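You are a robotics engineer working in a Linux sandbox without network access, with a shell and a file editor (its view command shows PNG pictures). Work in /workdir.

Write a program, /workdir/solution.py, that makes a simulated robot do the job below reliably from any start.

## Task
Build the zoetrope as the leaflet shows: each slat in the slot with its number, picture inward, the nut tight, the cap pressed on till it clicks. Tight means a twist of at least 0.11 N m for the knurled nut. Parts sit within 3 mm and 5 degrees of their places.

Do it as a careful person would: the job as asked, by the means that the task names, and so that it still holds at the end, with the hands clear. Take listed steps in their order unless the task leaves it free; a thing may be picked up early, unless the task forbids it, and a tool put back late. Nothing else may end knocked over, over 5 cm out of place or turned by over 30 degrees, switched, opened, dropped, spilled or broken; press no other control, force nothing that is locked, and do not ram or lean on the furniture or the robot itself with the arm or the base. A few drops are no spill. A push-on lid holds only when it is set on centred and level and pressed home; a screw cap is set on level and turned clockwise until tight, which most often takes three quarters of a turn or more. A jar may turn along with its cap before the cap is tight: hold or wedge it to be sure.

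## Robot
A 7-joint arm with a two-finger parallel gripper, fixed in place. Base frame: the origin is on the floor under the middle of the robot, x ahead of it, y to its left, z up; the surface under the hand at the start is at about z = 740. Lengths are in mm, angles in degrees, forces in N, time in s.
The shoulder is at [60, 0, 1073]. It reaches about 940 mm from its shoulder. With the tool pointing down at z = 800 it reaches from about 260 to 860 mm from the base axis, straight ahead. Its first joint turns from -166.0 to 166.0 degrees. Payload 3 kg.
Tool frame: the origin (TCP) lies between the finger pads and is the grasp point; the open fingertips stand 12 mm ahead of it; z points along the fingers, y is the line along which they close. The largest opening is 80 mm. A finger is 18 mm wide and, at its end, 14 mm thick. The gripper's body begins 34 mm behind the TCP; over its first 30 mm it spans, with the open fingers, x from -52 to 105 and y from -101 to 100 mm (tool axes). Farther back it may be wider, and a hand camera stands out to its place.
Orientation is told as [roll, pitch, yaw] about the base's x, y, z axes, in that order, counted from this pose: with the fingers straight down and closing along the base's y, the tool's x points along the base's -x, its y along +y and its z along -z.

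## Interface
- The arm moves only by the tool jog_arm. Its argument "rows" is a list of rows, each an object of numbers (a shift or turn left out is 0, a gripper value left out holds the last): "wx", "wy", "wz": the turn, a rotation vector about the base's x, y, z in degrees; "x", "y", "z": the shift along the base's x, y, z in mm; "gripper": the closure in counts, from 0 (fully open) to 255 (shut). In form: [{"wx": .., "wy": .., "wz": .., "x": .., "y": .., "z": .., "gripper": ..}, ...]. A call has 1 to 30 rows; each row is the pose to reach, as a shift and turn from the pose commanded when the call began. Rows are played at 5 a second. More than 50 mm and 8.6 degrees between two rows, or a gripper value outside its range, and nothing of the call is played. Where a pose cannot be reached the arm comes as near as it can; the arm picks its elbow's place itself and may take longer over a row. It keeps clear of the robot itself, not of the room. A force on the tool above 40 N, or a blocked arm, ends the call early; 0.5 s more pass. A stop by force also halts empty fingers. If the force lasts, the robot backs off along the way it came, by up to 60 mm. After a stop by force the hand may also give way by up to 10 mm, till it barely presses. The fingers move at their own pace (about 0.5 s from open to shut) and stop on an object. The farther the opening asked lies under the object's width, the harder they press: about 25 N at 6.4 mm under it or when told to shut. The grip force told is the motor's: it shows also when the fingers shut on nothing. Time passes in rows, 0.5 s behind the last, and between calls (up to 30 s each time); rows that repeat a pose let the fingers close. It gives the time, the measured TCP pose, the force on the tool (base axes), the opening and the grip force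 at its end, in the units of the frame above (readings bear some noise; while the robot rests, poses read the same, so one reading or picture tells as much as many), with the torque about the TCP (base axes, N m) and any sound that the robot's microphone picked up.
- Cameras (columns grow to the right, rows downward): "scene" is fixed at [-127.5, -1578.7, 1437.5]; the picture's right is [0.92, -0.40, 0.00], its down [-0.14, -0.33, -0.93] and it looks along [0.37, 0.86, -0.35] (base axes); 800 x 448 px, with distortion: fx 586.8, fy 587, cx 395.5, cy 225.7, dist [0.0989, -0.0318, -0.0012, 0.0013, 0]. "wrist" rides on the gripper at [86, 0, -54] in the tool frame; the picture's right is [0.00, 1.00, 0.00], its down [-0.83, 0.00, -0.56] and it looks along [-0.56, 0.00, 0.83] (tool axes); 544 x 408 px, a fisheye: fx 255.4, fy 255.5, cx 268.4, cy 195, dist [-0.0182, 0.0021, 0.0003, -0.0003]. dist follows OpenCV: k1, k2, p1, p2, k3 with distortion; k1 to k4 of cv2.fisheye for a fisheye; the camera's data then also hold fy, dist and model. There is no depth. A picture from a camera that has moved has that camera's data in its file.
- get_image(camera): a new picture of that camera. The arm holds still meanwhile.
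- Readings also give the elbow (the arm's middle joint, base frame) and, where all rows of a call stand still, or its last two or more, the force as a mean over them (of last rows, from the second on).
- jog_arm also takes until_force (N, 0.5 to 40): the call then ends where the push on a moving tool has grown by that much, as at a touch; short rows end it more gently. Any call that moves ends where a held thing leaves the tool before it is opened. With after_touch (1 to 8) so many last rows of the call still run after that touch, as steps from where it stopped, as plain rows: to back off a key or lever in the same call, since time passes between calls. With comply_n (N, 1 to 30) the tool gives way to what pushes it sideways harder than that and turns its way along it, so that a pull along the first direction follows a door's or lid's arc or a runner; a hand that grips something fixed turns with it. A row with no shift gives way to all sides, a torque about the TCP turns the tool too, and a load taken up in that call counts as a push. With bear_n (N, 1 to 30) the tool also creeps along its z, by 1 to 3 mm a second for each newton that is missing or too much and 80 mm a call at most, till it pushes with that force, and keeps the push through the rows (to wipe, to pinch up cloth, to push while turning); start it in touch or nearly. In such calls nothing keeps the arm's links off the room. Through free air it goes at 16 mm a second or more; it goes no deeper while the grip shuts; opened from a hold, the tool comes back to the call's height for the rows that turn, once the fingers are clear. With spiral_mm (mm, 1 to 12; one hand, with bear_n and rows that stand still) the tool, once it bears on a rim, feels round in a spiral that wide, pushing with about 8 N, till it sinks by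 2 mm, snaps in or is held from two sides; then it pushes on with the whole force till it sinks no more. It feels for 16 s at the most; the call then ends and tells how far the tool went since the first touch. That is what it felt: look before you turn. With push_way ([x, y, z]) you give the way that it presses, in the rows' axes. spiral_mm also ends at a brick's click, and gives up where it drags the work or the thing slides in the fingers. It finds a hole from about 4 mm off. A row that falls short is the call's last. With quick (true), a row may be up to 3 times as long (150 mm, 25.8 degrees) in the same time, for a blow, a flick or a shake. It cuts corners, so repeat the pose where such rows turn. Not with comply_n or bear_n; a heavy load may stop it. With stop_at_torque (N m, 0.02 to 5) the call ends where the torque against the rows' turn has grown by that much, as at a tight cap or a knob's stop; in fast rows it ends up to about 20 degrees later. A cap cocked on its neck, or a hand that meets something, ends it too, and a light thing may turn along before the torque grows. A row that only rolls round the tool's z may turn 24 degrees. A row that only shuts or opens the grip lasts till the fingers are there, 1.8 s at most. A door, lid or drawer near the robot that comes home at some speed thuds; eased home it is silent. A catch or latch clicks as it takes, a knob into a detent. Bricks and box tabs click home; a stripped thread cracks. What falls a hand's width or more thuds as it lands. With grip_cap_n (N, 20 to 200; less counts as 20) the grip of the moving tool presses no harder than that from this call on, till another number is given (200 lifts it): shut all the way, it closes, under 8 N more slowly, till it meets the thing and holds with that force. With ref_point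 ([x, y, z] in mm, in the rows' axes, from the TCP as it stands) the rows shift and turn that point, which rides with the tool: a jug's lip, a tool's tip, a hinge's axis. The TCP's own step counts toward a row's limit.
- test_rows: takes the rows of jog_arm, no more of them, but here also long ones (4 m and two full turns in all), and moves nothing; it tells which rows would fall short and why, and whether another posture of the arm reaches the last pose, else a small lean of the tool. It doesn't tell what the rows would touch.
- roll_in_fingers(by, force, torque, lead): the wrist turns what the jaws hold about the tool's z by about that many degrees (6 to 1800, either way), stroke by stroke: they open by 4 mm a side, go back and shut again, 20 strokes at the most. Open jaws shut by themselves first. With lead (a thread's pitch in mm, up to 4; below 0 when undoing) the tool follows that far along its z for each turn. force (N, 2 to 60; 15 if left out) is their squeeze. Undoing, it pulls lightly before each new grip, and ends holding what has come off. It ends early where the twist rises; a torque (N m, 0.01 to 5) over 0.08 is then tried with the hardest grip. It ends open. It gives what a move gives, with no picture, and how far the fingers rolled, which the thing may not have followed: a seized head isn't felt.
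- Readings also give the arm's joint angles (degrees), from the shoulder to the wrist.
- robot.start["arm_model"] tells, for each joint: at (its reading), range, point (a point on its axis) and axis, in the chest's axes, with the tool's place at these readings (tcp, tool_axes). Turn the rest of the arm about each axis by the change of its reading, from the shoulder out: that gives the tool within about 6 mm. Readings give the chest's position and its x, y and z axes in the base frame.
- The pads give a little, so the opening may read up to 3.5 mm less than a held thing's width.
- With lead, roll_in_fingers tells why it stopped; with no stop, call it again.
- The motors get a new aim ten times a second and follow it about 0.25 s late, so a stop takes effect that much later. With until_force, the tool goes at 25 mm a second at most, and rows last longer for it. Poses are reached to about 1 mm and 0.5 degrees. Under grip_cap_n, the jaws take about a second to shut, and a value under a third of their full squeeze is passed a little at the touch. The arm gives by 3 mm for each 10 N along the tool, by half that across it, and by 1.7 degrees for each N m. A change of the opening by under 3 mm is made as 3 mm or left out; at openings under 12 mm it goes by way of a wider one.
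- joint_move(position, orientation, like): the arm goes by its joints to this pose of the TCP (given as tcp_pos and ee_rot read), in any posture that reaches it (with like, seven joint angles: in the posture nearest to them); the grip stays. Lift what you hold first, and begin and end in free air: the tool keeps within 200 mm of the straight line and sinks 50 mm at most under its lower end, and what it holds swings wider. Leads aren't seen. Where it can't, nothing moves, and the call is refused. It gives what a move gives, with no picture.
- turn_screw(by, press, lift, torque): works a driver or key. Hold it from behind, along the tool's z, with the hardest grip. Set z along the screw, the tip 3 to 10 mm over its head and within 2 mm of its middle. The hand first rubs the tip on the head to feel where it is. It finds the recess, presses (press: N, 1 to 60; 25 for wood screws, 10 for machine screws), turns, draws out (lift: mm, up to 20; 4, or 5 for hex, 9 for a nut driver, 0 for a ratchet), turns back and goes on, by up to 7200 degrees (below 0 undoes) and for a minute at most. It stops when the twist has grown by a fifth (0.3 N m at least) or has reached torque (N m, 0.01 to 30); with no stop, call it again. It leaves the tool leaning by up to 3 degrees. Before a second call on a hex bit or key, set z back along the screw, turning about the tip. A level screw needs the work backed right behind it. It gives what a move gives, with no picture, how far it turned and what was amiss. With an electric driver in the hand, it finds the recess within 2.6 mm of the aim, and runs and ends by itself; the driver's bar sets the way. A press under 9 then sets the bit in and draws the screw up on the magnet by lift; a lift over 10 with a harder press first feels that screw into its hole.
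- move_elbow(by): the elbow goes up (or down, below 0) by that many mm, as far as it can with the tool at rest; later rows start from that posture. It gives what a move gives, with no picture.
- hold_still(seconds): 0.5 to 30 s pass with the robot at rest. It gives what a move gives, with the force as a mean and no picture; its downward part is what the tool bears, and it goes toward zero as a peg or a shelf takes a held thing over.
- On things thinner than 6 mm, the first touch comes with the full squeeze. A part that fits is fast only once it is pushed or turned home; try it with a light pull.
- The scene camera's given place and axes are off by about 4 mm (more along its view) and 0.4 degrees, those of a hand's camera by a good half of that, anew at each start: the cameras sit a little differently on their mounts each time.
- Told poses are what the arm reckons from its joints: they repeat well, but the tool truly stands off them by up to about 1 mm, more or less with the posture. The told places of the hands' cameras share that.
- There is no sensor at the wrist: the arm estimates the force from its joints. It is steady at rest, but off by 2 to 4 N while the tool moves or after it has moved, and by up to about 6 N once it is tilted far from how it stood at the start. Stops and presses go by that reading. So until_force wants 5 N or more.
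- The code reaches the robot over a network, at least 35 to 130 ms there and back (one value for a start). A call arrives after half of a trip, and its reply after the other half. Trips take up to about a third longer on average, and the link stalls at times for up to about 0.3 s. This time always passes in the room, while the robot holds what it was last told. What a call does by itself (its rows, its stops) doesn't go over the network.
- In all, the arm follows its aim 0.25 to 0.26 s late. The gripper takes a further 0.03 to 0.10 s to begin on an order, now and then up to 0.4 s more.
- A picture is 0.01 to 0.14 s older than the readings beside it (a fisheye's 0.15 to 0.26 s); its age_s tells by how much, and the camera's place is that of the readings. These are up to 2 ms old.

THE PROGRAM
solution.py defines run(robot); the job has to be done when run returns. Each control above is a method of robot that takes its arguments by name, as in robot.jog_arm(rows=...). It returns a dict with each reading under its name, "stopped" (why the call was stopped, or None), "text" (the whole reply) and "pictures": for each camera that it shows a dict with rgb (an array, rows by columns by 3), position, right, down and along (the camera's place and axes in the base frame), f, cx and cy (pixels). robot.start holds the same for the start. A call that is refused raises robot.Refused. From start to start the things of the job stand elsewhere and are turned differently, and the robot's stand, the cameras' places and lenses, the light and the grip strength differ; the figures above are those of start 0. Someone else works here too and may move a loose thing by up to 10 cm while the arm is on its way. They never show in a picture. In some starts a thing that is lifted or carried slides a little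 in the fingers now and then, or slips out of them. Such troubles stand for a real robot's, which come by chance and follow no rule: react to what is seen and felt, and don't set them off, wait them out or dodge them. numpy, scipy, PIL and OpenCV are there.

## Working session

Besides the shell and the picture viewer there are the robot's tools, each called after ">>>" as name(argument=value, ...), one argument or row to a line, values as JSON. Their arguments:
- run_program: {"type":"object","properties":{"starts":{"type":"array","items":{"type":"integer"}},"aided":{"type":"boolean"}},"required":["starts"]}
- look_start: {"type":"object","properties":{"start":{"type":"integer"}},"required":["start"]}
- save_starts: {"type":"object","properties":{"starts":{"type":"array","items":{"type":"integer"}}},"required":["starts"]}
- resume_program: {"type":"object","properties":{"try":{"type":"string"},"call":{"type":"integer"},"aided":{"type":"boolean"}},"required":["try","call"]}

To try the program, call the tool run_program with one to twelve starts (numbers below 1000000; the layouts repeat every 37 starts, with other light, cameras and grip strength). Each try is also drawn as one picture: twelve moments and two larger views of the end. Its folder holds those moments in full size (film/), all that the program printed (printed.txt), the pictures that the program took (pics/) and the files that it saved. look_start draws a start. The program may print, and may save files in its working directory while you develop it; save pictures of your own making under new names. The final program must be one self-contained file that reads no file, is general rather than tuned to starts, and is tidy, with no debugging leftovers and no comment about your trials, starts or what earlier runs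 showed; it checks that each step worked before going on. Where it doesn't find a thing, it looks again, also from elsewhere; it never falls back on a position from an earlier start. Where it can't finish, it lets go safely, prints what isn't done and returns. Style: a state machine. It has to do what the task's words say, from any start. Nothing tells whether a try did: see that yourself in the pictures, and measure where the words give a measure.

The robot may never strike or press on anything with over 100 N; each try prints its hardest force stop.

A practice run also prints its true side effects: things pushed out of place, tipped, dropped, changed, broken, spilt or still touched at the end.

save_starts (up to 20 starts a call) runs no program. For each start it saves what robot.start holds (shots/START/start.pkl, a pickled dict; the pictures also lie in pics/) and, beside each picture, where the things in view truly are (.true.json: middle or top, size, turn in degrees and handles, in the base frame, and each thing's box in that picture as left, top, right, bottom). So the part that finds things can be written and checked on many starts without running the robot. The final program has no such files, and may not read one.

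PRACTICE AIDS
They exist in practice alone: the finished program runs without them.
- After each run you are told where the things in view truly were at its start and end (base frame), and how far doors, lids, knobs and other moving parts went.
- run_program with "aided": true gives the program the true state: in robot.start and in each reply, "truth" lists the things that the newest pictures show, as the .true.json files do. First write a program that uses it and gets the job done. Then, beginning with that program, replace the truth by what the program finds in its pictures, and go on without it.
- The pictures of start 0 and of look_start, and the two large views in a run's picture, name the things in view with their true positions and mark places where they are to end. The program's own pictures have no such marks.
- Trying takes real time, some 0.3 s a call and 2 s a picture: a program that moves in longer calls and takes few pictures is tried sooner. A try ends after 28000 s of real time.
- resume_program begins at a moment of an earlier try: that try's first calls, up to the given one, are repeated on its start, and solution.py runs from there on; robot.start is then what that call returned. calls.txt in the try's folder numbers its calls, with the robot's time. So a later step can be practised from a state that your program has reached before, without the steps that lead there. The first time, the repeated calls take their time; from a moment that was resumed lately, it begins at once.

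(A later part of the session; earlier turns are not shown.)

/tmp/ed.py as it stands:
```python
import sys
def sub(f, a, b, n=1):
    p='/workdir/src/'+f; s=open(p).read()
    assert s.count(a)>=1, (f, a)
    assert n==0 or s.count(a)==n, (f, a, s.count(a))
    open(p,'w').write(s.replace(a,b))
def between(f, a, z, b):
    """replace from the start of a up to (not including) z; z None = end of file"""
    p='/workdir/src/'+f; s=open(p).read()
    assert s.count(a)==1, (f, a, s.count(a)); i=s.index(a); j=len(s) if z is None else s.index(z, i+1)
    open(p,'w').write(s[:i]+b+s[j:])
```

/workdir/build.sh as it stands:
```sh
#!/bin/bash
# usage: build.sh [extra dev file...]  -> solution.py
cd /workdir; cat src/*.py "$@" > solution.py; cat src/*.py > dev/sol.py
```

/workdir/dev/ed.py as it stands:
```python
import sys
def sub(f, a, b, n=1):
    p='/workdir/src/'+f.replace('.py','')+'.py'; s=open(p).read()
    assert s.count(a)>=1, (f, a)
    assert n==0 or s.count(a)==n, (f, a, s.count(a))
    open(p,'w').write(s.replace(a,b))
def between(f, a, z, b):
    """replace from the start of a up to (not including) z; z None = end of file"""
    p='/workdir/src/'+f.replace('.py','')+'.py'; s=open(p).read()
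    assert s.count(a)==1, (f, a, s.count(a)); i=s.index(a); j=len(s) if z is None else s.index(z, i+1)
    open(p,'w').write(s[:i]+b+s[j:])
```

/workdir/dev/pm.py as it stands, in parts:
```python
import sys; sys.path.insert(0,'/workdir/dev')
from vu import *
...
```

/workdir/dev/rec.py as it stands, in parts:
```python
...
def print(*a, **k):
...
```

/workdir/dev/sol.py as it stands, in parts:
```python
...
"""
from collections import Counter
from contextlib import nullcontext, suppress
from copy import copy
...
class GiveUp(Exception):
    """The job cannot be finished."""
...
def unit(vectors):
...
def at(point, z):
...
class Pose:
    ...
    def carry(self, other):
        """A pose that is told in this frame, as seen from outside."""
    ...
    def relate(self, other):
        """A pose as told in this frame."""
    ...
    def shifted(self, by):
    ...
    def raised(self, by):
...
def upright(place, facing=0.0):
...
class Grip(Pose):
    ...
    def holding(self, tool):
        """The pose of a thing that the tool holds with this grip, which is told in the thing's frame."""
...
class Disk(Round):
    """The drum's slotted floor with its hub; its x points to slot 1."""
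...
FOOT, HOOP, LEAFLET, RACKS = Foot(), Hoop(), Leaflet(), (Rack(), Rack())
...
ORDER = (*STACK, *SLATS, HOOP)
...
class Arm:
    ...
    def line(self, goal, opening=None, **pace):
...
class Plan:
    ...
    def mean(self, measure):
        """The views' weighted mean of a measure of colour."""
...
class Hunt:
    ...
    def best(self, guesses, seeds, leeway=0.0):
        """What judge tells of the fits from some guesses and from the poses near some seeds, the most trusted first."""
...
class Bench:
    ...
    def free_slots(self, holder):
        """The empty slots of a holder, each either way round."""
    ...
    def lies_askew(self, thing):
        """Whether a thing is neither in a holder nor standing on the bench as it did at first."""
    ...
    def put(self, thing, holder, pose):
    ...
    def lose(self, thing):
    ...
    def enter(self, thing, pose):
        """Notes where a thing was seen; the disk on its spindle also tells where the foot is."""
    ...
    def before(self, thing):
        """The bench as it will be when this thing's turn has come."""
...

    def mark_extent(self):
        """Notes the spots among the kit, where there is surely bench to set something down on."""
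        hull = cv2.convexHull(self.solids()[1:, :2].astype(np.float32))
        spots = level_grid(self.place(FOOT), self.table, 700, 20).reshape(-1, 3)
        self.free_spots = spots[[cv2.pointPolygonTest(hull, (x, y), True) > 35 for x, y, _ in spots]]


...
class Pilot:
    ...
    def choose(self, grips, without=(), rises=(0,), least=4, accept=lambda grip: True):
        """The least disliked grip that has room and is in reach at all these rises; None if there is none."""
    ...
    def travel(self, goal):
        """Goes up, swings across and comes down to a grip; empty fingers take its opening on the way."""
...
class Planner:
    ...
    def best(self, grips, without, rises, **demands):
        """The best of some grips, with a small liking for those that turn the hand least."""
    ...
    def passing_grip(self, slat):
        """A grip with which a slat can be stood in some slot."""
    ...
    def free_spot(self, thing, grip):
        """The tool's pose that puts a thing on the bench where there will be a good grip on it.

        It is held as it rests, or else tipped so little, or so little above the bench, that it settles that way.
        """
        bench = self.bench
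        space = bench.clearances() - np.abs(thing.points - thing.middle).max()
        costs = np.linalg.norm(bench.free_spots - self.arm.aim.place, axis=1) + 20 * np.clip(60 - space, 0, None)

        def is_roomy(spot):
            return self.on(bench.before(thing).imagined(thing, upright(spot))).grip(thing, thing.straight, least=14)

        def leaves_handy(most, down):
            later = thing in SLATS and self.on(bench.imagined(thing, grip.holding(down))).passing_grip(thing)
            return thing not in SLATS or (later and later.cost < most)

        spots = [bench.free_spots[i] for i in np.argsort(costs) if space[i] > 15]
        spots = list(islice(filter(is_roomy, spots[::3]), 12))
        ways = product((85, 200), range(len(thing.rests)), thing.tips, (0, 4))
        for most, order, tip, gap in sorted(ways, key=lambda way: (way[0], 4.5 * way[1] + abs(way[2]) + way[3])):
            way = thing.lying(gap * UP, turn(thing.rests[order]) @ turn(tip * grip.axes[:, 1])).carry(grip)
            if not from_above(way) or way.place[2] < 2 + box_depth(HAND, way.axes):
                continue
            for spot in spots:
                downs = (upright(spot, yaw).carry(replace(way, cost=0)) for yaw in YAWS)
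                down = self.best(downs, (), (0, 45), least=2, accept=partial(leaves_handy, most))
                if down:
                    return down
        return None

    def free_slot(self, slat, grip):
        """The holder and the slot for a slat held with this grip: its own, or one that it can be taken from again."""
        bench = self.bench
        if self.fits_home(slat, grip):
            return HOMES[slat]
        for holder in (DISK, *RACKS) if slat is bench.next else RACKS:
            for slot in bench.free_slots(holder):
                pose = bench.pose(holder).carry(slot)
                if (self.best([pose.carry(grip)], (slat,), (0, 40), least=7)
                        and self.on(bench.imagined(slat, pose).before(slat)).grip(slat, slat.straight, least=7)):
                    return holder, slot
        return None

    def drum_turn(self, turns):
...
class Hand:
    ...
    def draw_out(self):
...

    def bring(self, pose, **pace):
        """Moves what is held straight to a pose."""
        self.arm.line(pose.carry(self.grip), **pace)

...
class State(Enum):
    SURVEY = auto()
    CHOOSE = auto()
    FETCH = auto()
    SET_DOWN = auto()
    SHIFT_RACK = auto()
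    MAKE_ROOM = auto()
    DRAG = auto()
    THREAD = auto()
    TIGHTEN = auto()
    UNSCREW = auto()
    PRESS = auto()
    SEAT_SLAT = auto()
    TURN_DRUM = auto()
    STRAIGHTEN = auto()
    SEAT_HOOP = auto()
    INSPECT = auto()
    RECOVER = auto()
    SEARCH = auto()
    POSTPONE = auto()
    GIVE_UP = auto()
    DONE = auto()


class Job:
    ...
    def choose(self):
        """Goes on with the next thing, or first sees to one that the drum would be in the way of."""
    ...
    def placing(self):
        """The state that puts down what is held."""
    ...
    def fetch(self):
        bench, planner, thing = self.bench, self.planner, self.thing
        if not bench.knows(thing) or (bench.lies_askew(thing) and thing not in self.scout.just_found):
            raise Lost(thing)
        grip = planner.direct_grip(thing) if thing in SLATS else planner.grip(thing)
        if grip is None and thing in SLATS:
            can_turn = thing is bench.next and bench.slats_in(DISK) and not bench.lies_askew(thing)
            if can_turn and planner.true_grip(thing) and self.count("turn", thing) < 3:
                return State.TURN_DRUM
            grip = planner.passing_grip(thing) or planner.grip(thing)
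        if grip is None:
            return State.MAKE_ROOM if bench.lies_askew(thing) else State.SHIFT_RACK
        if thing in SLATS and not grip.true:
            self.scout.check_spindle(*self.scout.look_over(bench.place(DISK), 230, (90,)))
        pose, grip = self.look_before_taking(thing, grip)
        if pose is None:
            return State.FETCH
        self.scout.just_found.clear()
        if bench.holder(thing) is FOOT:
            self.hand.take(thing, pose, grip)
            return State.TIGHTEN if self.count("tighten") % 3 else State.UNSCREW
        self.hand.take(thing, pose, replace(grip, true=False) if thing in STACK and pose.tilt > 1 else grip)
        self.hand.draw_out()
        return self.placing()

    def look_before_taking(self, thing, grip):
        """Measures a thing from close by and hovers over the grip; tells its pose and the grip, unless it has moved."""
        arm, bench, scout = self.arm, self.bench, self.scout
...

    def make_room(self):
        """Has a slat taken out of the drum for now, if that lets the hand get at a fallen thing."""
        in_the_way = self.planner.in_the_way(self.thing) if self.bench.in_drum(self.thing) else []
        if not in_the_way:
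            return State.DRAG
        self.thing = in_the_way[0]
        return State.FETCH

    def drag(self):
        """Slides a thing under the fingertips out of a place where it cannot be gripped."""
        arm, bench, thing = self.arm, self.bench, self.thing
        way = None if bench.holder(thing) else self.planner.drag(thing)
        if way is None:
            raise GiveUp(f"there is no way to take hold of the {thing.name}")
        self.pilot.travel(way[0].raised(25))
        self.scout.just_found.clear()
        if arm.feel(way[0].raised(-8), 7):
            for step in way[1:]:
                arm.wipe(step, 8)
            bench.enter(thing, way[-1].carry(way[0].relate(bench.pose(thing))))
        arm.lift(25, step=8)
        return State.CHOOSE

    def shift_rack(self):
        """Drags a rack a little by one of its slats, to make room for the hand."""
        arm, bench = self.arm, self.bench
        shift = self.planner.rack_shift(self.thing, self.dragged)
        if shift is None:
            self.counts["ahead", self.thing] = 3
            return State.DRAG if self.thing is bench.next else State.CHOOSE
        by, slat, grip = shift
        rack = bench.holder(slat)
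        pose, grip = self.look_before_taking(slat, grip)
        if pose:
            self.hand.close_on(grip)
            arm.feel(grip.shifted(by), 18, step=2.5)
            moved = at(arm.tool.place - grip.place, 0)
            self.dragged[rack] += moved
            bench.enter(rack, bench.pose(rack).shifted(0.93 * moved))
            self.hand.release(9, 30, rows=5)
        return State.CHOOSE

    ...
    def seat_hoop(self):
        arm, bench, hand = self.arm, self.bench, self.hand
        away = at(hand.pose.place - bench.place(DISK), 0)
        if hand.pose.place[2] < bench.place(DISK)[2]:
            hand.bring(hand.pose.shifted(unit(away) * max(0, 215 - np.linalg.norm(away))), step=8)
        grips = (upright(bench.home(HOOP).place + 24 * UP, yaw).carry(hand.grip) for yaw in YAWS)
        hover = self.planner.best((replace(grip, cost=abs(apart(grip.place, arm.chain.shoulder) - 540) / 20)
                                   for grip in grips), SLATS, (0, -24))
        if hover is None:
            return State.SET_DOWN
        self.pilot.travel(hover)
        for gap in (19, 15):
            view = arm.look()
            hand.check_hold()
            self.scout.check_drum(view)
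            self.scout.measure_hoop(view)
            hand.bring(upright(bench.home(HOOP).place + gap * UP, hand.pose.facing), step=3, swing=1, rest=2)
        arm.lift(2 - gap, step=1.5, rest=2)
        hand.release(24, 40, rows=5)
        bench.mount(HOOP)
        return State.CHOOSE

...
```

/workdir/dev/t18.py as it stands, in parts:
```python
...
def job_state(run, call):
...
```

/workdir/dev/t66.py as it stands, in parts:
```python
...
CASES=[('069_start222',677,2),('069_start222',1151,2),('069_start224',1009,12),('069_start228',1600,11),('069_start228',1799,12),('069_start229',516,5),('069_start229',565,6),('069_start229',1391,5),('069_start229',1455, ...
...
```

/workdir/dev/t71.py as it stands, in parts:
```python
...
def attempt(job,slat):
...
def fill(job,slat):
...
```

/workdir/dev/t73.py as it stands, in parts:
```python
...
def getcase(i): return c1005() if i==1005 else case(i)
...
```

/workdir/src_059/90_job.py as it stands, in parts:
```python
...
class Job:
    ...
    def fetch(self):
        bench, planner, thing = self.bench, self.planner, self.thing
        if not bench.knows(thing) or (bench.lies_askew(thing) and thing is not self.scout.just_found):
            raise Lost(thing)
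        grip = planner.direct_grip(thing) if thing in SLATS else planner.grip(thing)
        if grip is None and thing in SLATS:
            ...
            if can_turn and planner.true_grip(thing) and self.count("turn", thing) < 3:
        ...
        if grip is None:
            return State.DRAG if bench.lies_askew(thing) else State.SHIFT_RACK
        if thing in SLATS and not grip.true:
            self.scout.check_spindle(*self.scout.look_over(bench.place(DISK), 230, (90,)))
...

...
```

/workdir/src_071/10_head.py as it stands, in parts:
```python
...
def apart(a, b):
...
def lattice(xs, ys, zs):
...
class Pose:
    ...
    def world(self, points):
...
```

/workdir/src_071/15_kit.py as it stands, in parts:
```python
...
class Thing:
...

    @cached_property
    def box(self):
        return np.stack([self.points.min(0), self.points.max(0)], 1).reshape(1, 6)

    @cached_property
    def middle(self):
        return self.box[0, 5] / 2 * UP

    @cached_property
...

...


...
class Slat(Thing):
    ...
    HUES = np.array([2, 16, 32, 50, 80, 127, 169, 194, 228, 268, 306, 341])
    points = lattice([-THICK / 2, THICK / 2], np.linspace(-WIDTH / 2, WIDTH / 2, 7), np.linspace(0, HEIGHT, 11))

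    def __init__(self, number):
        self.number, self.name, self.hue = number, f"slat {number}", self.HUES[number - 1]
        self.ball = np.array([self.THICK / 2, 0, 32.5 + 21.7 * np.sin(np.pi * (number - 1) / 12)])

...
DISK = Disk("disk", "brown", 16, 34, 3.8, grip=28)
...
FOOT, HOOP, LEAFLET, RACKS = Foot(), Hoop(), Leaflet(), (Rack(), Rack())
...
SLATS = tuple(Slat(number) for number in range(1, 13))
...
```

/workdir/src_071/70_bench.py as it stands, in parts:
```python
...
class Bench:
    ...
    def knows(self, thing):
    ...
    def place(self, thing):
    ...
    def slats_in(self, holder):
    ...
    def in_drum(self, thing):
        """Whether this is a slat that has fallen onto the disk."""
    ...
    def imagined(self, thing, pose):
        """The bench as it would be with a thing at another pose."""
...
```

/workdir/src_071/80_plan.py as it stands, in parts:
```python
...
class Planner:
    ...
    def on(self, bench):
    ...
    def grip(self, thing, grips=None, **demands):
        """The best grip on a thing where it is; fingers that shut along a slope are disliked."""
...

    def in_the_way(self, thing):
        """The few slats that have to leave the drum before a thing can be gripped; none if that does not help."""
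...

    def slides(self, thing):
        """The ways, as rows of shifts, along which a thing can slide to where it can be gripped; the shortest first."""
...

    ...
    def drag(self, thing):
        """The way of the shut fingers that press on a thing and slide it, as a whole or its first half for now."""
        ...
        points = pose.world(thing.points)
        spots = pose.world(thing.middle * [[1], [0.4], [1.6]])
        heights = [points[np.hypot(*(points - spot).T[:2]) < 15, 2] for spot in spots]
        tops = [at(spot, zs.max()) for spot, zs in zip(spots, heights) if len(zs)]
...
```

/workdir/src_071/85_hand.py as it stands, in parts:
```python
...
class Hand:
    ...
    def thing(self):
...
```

```bash
cd /workdir && cat > /tmp/e.py <<'EOF'
import sys; sys.path.insert(0,'/workdir/dev')
from ed import *
between('80_plan', '    def in_the_way(self, thing):', '    def slides(self, thing):', '''    def can_get(self, thing):
        return bool(self.grip(thing) or (not self.bench.in_drum(thing) and self.drag(thing)))

    def in_the_way(self, thing):
        """The first of the few things to move aside before a fallen one can be had; None if there is no such help.

        They are slats that stand in the drum, or the hoop.
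        """
        pose = self.bench.pose(thing)
        bench, middle = self.bench.imagined(thing, pose), pose.world(thing.middle)
        loose = [other for other in (HOOP, *bench.slats_in(DISK)) if other is not thing and bench.knows(other)]
        bench.away.update(loose)
        if self.can_get(thing) or not self.on(bench).can_get(thing):
            return None
        for other in sorted(loose, key=lambda other: -apart(bench.place(other), middle)):
            bench.away.remove(other)
            if not self.on(bench).can_get(thing):
                return other
        return None

''')
sub('80_plan', '''        spots = pose.world(thing.middle * [[1], [0.4], [1.6]])
''', '''        spots = pose.world(thing.presses)
''')
sub('15_kit', '''    @cached_property
    def straight(self):
''', '''    @cached_property
    def presses(self):
        """The points over which a fingertip may bear on it."""
        return self.middle * [[1], [0.4], [1.6]]

    @cached_property
    def straight(self):
''')
sub('15_kit', '''np.linspace(0, HEIGHT, 11))

''', '''np.linspace(0, HEIGHT, 11))
    presses = np.r_[lattice(0, 0, [20, 48, 76]), lattice(0, [-15, 15], [6, 48, 90])]

''')
EOF
python3 /tmp/e.py && ./build.sh dev/rec.py && cd dev && cat > t74.py <<'EOF'
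from t73 import *
from t66 import CASES
def get(i):
    if i<2000: 
        job,slat=getcase(i)
    else:
        run,call,n=CASES[i-2000]; calls=sorted(int(f[-8:-4]) for f in glob.glob('/workdir/runs/%s/state_*'%run)); call=min(calls,key=lambda c:abs(c-call))
        job=job_state(run,call); slat=SLATS[n-1]; job.bench.away.discard(slat)
    fill(job,slat); return job,slat
if __name__=='__main__':
  for i in map(int,sys.argv[1:]):
    job,slat=get(i); b=job.bench; t0=time.time(); row=[i,attempt(job,slat)]
    if not row[-1]:
        job,slat=get(i); b=job.bench; b.away.update(s for s in (*SLATS,HOOP) if s is not slat)
        row+=['bare: ways',[len(w) for w in islice(job.planner.slides(slat),0,24,8)],attempt(job,slat)]
    print(*row,round(time.time()-t0),flush=True)
EOF
export OMP_NUM_THREADS=1 OPENBLAS_NUM_THREADS=1; timeout 560 python3 t74.py 1005 6 16 20 28 2000 2002 > /tmp/m0.txt & timeout 560 python3 t74.py 46 62 77 104 2004 2007 2008 > /tmp/m1.txt; wait; cat /tmp/m0.txt /tmp/m1.txt
```

```text
1005 None bare: ways [3, 5, 6] drag1 23
6 None bare: ways [8, 10, 11] drag1 28
16 None bare: ways [11, 12, 13] drag1 64
20 None bare: ways [] None 22
28 drag1 59
2000 None bare: ways [12, 14, 15] drag1 53
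2002 None bare: ways [13, 15, 16] None 60
46 None bare: ways [12, 14, 15] drag2 145
62 None bare: ways [3, 4, 5] grip 12
77 None bare: ways [11, 13, 14] drag1 36
104 None bare: ways [6, 7, 7] drag1 22
2004 drag2 25
2007 drag1 24
2008 None bare: ways [] None 17
```

```bash
cd /workdir && cat > /tmp/e.py <<'EOF'
import sys; sys.path.insert(0,'/workdir/dev')
from ed import *
sub('10_head', 'from collections import Counter\n', 'from bisect import bisect_left\nfrom collections import Counter\n')
between('80_plan', '    def can_get(self, thing):', '    def slides(self, thing):', '''    def in_the_way(self, thing):
        """A slat in the drum, or the hoop, that has to go elsewhere before a thing can be gripped or dragged out."""
        bench, pose = self.bench, self.bench.pose(thing)
        loose = [other for other in (HOOP, *bench.slats_in(DISK)) if other is not thing and bench.knows(other)]
        loose.sort(key=lambda other: apart(bench.place(other), pose.world(thing.middle)))

        def is_enough(count):
            cleared = self.on(bench.imagined(thing, pose))
            cleared.bench.away.update(loose[:count])
            return bool(cleared.grip(thing) or cleared.drag(thing))

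        count = bisect_left(range(len(loose) + 1), True, 1, key=is_enough)
        return loose[count - 1] if count <= len(loose) else None

''')
sub('80_plan', '''        pose = self.bench.pose(thing)
        points = pose.world(thing.points)
        spots = ''', '''        if self.bench.holder(thing) or self.bench.in_drum(thing):
            return None
        pose = self.bench.pose(thing)
        points = pose.world(thing.points)
        spots = ''')
sub('80_plan', '''        for holder in (DISK, *RACKS) if slat is bench.next else RACKS:
            for slot in bench.free_slots(holder):
                pose = bench.pose(holder).carry(slot)
                if (self.best([pose.carry(grip)], (slat,), (0, 40), least=7)
                        and self.on(bench.imagined(slat, pose).before(slat)).grip(slat, slat.straight, least=7)):
                    return holder, slot
        return None
''', '''        holders = (DISK, *RACKS) if slat is bench.next else RACKS
        poses = {(holder, slot): bench.pose(holder).carry(slot)
                 for holder in holders for slot in bench.free_slots(holder)}
        for stand, pose in sorted(poses.items(), key=lambda item: bench.hindrance(item[1].place)):
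            if (self.best([pose.carry(grip)], (slat,), (0, 40), least=7)
                    and self.on(bench.imagined(slat, pose).before(slat)).grip(slat, slat.straight, least=7)):
                return stand
        return None
''')
sub('80_plan', '''        costs = np.linalg.norm(bench.free_spots - self.arm.aim.place, axis=1) + 20 * np.clip(60 - space, 0, None)
''', '''        costs = (np.linalg.norm(bench.free_spots - self.arm.aim.place, axis=1) + 20 * np.clip(60 - space, 0, None)
                 + 3 * bench.hindrance(bench.free_spots))
''')
sub('70_bench', '''    def mark_extent(self):
''', '''    def hindrance(self, spots):
        """How much something at these spots would be in the way of getting at fallen things."""
        fallen = (self.pose(thing).world(thing.middle) for thing in ORDER
                  if self.knows(thing) and self.lies_askew(thing))
        return sum(np.maximum(400 - np.linalg.norm(spots - middle, axis=-1), 0) for middle in fallen)

    def way_out(self, points):
        """The shift that takes these points out from under the drum, so that they can go straight up."""
        points = points - self.place(DISK)
        if DISK not in self.done or points[:, 2].min() > 0:
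            return np.zeros(3)
        outward = unit(at(points.mean(0), 0))
        return outward * max(0, Disk.RADIUS + 16 - (points @ outward).min())

    def mark_extent(self):
''')
sub('85_hand', '''    def bring(self, pose, **pace):
''', '''    def clear_drum(self):
        """Slides what is held out from under the drum, if the hand has room for that."""
        shift = self.bench.way_out(self.pose.world(self.thing.points))
        out = replace(self.pose.carry(self.grip).shifted(shift), opening=self.grip.width)
        if shift.any() and self.pilot.choose([out], least=1):
            self.arm.line(out, step=8)

    def bring(self, pose, **pace):
''')
sub('90_job', '''        away = at(hand.pose.place - bench.place(DISK), 0)
        if hand.pose.place[2] < bench.place(DISK)[2]:
            hand.bring(hand.pose.shifted(unit(away) * max(0, 215 - np.linalg.norm(away))), step=8)
''', '')
sub('90_job', '''            return State.MAKE_ROOM if bench.lies_askew(thing) else State.SHIFT_RACK
''', '''            return State.DRAG if bench.lies_askew(thing) else State.SHIFT_RACK
''')
sub('90_job', '''        self.hand.draw_out()
        return self.placing()
''', '''        self.hand.draw_out()
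        if not bench.holder(thing):
            self.hand.clear_drum()
        return self.placing()
''')
between('90_job', '    def make_room(self):', '        self.pilot.travel(way[0].raised(25))', '''    def drag(self):
        """Slides a thing under the fingertips out of a place where it cannot be gripped."""
        arm, bench, thing = self.arm, self.bench, self.thing
        way = self.planner.drag(thing)
        if way is None:
            return State.MAKE_ROOM
''')
sub('90_job', '''    def shift_rack(self):
''', '''    def make_room(self):
        """Has a slat taken out of the drum for now, or the hoop put elsewhere, to let the hand get at a thing."""
        bench, thing = self.bench, self.thing
        other = self.planner.in_the_way(thing) if self.count("room", thing) < 12 else None
        if other is None:
            raise GiveUp(f"there is no way to take hold of the {thing.name}")
        bench.postponed.discard(thing)
        bench.postponed.add(other)
        self.thing = other
        return State.FETCH

    def shift_rack(self):
''')
sub('90_job', '''    MAKE_ROOM = auto()
    DRAG = auto()
''', '''    DRAG = auto()
    MAKE_ROOM = auto()
''')
sub('90_job', '''    SHIFT_RACK = auto()
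    DRAG = auto()
    MAKE_ROOM = auto()
''', '''    DRAG = auto()
    MAKE_ROOM = auto()
    SHIFT_RACK = auto()
''')
EOF
python3 /tmp/e.py && ./build.sh dev/rec.py && awk 'length>120' dev/sol.py; grep -n 'postponed' src/*.py
cd dev && cat > t75.py <<'EOF'
"""Plays make-room on the planner alone."""
from t74 import *
for i in map(int,sys.argv[1:]):
    job,slat=get(i); b,pl=job.bench,job.planner; t0=time.time(); row=[i]
    for _ in range(14):
        if pl.grip(slat): row.append('GRIP'); break
        way=pl.drag(slat)
        if way: b.enter(slat, way[-1].carry(way[0].relate(b.pose(slat)))); row.append('drag%d'%len(way)); continue
        other=pl.in_the_way(slat)
        if not other: row.append('STUCK'); break
        b.postponed.discard(slat); b.postponed.add(other); pose=b.pose(other)
        g=pl.grip(other) if other is HOOP else pl.passing_grip(other)
        if not g: row.append('no grip on '+other.name); break
        job.arm.aim=g; g=pose.relate(g); b.lose(other)
        if other is HOOP:
            down=pl.free_spot(HOOP,g)
            if not down: row.append('no spot'); break
            b.enter(HOOP,upright(at(g.holding(down).place,b.table)))
        else: b.put(other,*pl.free_slot(other,g))
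        row.append('%s->%.0f'%(other.name,apart(b.place(other),b.place(slat))))
    print(*row,round(time.time()-t0),flush=True)
EOF
export OMP_NUM_THREADS=1 OPENBLAS_NUM_THREADS=1; timeout 560 python3 t75.py 1005 6 2000 16 > /tmp/m0.txt 2>&1 & timeout 560 python3 t75.py 62 77 104 46 > /tmp/m1.txt 2>&1; wait; cat /tmp/m0.txt /tmp/m1.txt
```

```text
src/70_bench.py:16:        self.postponed = set()
src/70_bench.py:22:        A slat that lies in the drum comes before the others, and a postponed one after them.
src/70_bench.py:25:        return sorted(things, key=lambda thing: (thing is HOOP, thing in self.postponed, not self.in_drum(thing)))
src/70_bench.py:125:            if earlier not in (*self.done, *self.postponed):
src/90_job.py:91:            if not bench.knows(later) or later in (*bench.done, *bench.postponed) or self.counts["ahead", later] > 2:
src/90_job.py:202:        bench.postponed.discard(thing)
src/90_job.py:203:        bench.postponed.add(other)
src/90_job.py:498:        bench.postponed.add(self.thing)
src/90_job.py:499:        return State.GIVE_UP if bench.next in (*bench.postponed, HOOP) else State.CHOOSE
1005 hoop->431 slat 12->377 drag3 GRIP 136
6 slat 10->411 slat 11->462 slat 12->513 drag10 GRIP 189
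62 hoop->361 drag3 GRIP 66
77 hoop->374 slat 12->384 slat 10->304 slat 11->332 drag11 GRIP 367
```

```bash
cd /workdir && cat > /tmp/e.py <<'EOF'
import sys; sys.path.insert(0,'/workdir/dev')
from ed import *
between('80_plan', '    def in_the_way(self, thing):', '        def is_enough(count):', '''    def in_the_way(self, thing):
        """A slat, or the hoop, that has to go elsewhere before a thing can be gripped or dragged out; else None.

        Slats in a rack count only as far as there are empty slots well away from it.
        """
        bench, pose = self.bench, self.bench.pose(thing)

        def nearest_first(things):
            return sorted((other for other in things if other is not thing and bench.knows(other)),
                          key=lambda other: apart(bench.place(other), pose.world(thing.middle)))

        spare = sum(apart(bench.pose(rack).world(slot.place), pose.world(thing.middle)) > 200
                    for rack in RACKS for slot in bench.free_slots(rack)) // 2
        racked = nearest_first(slat for rack in RACKS for slat in bench.slats_in(rack))
        loose = nearest_first((HOOP, *bench.slats_in(DISK), *racked[:spare * bench.lies_askew(thing)]))

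''')
sub('70_bench', '''        self.postponed = set()
''', '''        self.postponed = set()
        self.urgent = None
''')
sub('70_bench', '''        A slat that lies in the drum comes before the others, and a postponed one after them.
''', '''        A slat for which others make room comes before them, and a postponed one after them.
''')
sub('70_bench', 'not self.in_drum(thing)))', 'thing is not self.urgent))')
sub('90_job', '''        """Has a slat taken out of the drum for now, or the hoop put elsewhere, to let the hand get at a thing."""
''', '''        """Has a slat or the hoop put elsewhere for now, to let the hand get at a thing."""
''')
sub('90_job', '''        bench.postponed.discard(thing)
        bench.postponed.add(other)
        self.thing = other
''', '''        bench.postponed.discard(thing)
        self.thing, bench.urgent = other, thing if thing in SLATS else None
''')
EOF
python3 /tmp/e.py && ./build.sh dev/rec.py && awk 'length>120' dev/sol.py; cd dev; sed -i 's/b.postponed.discard(slat); b.postponed.add(other);/b.postponed.discard(slat); b.urgent=slat;/' t75.py; cat > t76.py <<'EOF'
from t74 import *
import cProfile,pstats
job,slat=get(int(sys.argv[1])); job.bench.away.update(s for s in (*SLATS,HOOP) if s is not slat and apart(job.bench.place(s),job.bench.place(slat))<140)
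cProfile.run('w=job.planner.drag(slat)','/tmp/prof'); print(w and len(w)); pstats.Stats('/tmp/prof').sort_stats('cumtime').print_stats(16)
EOF
export OMP_NUM_THREADS=1 OPENBLAS_NUM_THREADS=1; timeout 250 python3 t76.py 2000 | cut -c1-130 | grep -v '^$' > /tmp/m0.txt & timeout 250 python3 t76.py 46 | cut -c1-130 | grep -v '^$' > /tmp/m1.txt; wait; cat /tmp/m0.txt /tmp/m1.txt
```

```text
None
Tue Dec 29 14:52:04 2026    /tmp/prof
         1342582 function calls (1304688 primitive calls) in 18.274 seconds
   Ordered by: cumulative time
   List reduced from 216 to 16 due to restriction <16>
   ncalls  tottime  percall  cumtime  percall filename:lineno(function)
        1    0.000    0.000   18.291   18.291 {built-in method builtins.exec}
        1    0.000    0.000   18.291   18.291 <string>:1(<module>)
        1    0.007    0.007   18.291   18.291 <string>:2136(drag)
     1332    0.043    0.000   17.937    0.013 <string>:1511(choose)
14451/3219    0.022    0.000   16.721    0.005 {built-in method builtins.min}
    14040    0.020    0.000   16.708    0.001 <string>:1520(<genexpr>)
    11232    1.142    0.000   16.688    0.001 <string>:1486(room)
    22464    7.852    0.000   12.690    0.001 <string>:151(box_distance)
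        1    0.004    0.004    9.529    9.529 <string>:2113(slides)
       36    0.003    0.000    9.466    0.263 <string>:1962(grip)
       36    0.002    0.000    9.387    0.261 <string>:1957(best)
   110198    6.968    0.000    6.968    0.000 {method 'reduce' of 'numpy.ufunc' objects}
    24185    0.029    0.000    4.705    0.000 {method 'sum' of 'numpy.ndarray' objects}
    49723    0.027    0.000    2.198    0.000 {method 'max' of 'numpy.ndarray' objects}
7
Tue Dec 29 14:52:39 2026    /tmp/prof
         5778395 function calls (5687952 primitive calls) in 52.643 seconds
   Ordered by: cumulative time
   List reduced from 218 to 16 due to restriction <16>
   ncalls  tottime  percall  cumtime  percall filename:lineno(function)
        1    0.000    0.000   52.775   52.775 {built-in method builtins.exec}
        1    0.000    0.000   52.775   52.775 <string>:1(<module>)
        1    0.010    0.010   52.775   52.775 <string>:2136(drag)
2702/1416    0.146    0.000   51.978    0.037 <string>:1511(choose)
51899/18090    0.069    0.000   44.472    0.002 {built-in method builtins.min}
    42838    0.061    0.000   44.428    0.001 <string>:1520(<genexpr>)
    33809    3.325    0.000   44.368    0.001 <string>:1486(room)
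      120    0.008    0.000   40.743    0.340 <string>:1957(best)
    67618   20.207    0.000   32.549    0.000 <string>:151(box_distance)
       25    0.012    0.000   28.182    1.127 <string>:2113(slides)
      111    0.011    0.000   28.055    0.253 <string>:1962(grip)
   381510   19.087    0.000   19.087    0.000 {method 'reduce' of 'numpy.ufunc' objects}
    75194    0.097    0.000   11.950    0.000 {method 'sum' of 'numpy.ndarray' objects}
   159077    0.088    0.000    6.642    0.000 {method 'max' of 'numpy.ndarray' objects}
```

```bash
cd /workdir; ls; ls src src_071; wc -l src/*.py; cat build.sh
```

```text
build.sh
data
dev
pics
runs
shots
solution.py
src
src_039
src_044
src_052
src_053
src_057
src_059
src_064
src_071
src_old
start0
t1.py
tmp
tools_montage.py
src:
10_head.py
15_kit.py
20_view.py
30_arm.py
40_calib.py
50_edges.py
60_spot.py
65_hunt.py
70_bench.py
75_pilot.py
78_scout.py
80_plan.py
85_hand.py
90_job.py

src_071:
10_head.py
15_kit.py
20_view.py
30_arm.py
40_calib.py
50_edges.py
60_spot.py
65_hunt.py
70_bench.py
75_pilot.py
78_scout.py
80_plan.py
85_hand.py
90_job.py
   202 src/10_head.py
   366 src/15_kit.py
    78 src/20_view.py
   176 src/30_arm.py
    80 src/40_calib.py
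   107 src/50_edges.py
   161 src/60_spot.py
   139 src/65_hunt.py
   164 src/70_bench.py
   125 src/75_pilot.py
   340 src/78_scout.py
   243 src/80_plan.py
   135 src/85_hand.py
   517 src/90_job.py
  2833 total
#!/bin/bash
# usage: build.sh [extra dev file...]  -> solution.py
cd /workdir; cat src/*.py "$@" > solution.py; cat src/*.py > dev/sol.py
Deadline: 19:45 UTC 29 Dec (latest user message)
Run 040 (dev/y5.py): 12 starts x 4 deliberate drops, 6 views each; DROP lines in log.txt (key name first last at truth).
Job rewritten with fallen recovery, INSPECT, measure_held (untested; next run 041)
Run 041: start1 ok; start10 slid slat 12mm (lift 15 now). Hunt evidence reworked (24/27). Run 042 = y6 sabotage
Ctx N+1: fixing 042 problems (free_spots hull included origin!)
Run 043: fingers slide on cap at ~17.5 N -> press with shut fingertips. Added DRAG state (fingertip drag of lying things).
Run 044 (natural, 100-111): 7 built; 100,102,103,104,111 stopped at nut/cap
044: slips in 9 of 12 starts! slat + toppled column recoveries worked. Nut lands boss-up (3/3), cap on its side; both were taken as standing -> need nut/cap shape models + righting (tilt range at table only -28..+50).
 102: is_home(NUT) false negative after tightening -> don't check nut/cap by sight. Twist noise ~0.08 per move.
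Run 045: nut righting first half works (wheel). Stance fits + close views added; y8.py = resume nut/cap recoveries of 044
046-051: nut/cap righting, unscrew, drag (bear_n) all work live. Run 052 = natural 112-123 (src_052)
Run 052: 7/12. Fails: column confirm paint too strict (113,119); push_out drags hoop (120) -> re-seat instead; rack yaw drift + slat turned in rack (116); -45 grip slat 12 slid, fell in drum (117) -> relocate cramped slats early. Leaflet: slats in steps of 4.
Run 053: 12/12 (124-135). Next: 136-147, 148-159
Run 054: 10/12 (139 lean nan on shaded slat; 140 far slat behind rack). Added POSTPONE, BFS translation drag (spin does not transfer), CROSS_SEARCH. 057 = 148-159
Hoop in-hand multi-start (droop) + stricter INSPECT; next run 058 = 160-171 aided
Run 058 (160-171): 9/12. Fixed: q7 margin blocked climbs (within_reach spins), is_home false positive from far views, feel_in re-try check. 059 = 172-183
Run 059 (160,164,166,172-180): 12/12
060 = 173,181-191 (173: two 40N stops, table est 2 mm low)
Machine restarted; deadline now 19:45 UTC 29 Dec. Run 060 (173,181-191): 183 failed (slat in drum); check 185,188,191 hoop
After restart: src intact; logs 056-060 lost; sm.sh recreated. 061 = 183,185,188,191,192-199 aided
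Run 061 (183,185,188,191-199): 12/12; hoop missing in truth list = only visibility
Added MAKE_ROOM (in_the_way, in_drum); dev/y12.py = drops over the drum; run 062
Run 062 (y12): 17 drops over drum: 3 flat in trough, 7 propped on rim (r 46-54, z 823), 4 beside foot; nearly none recovered; hunt poor in a full drum
Ctx N+2 (09:25): adding disk occlusion to Hunt
063 (resume 062/193, 28 min): just_found loop (make it a set); horizontal-tool seat gave 43/51 N
Fixed just_found set, from_above seats, leaves_handy strict; 064 = natural 200-211 aided (finals: use starts >=1000)
064: 9/12: 206 (edge-grip seat fell -> grip loop), 209 (nut out of reach, L24), 210 (out of reach loop at nut, near foot)
Ctx N+3 (11:00): nut unwind, lose before close, measure_held after edge grips; 067 = 206,210,212-221 aided
067 12/12. Nut is ~octagon: wring False = cam phase; use release difference. 210: measured grip 59deg > from_above limit -> set-down loop
069 = y6 sabotage 222-233 (new wring, from_above .42)
069 (4 forced drops each, 67 min): 5/12. measure_held biased 3-8 deg (made 222 miss); caps lost x2; slat beside drum no drag (222,224)
Ctx N+4 (12:55): drag guard; 070 = natural 234-245 aided
070 12/12. 071 = clean build unaided 1000-1011 (src_071)
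071 (clean, unaided 1000-1011): 11/12; 1005 slat 3 flat on bench under drum's edge, no grip/drag
Ctx N+4: MAKE_ROOM generalised (hoop + drum slats, bisect), presses, clear_drum; src_071 = verified fallback (11/12 unaided)
```

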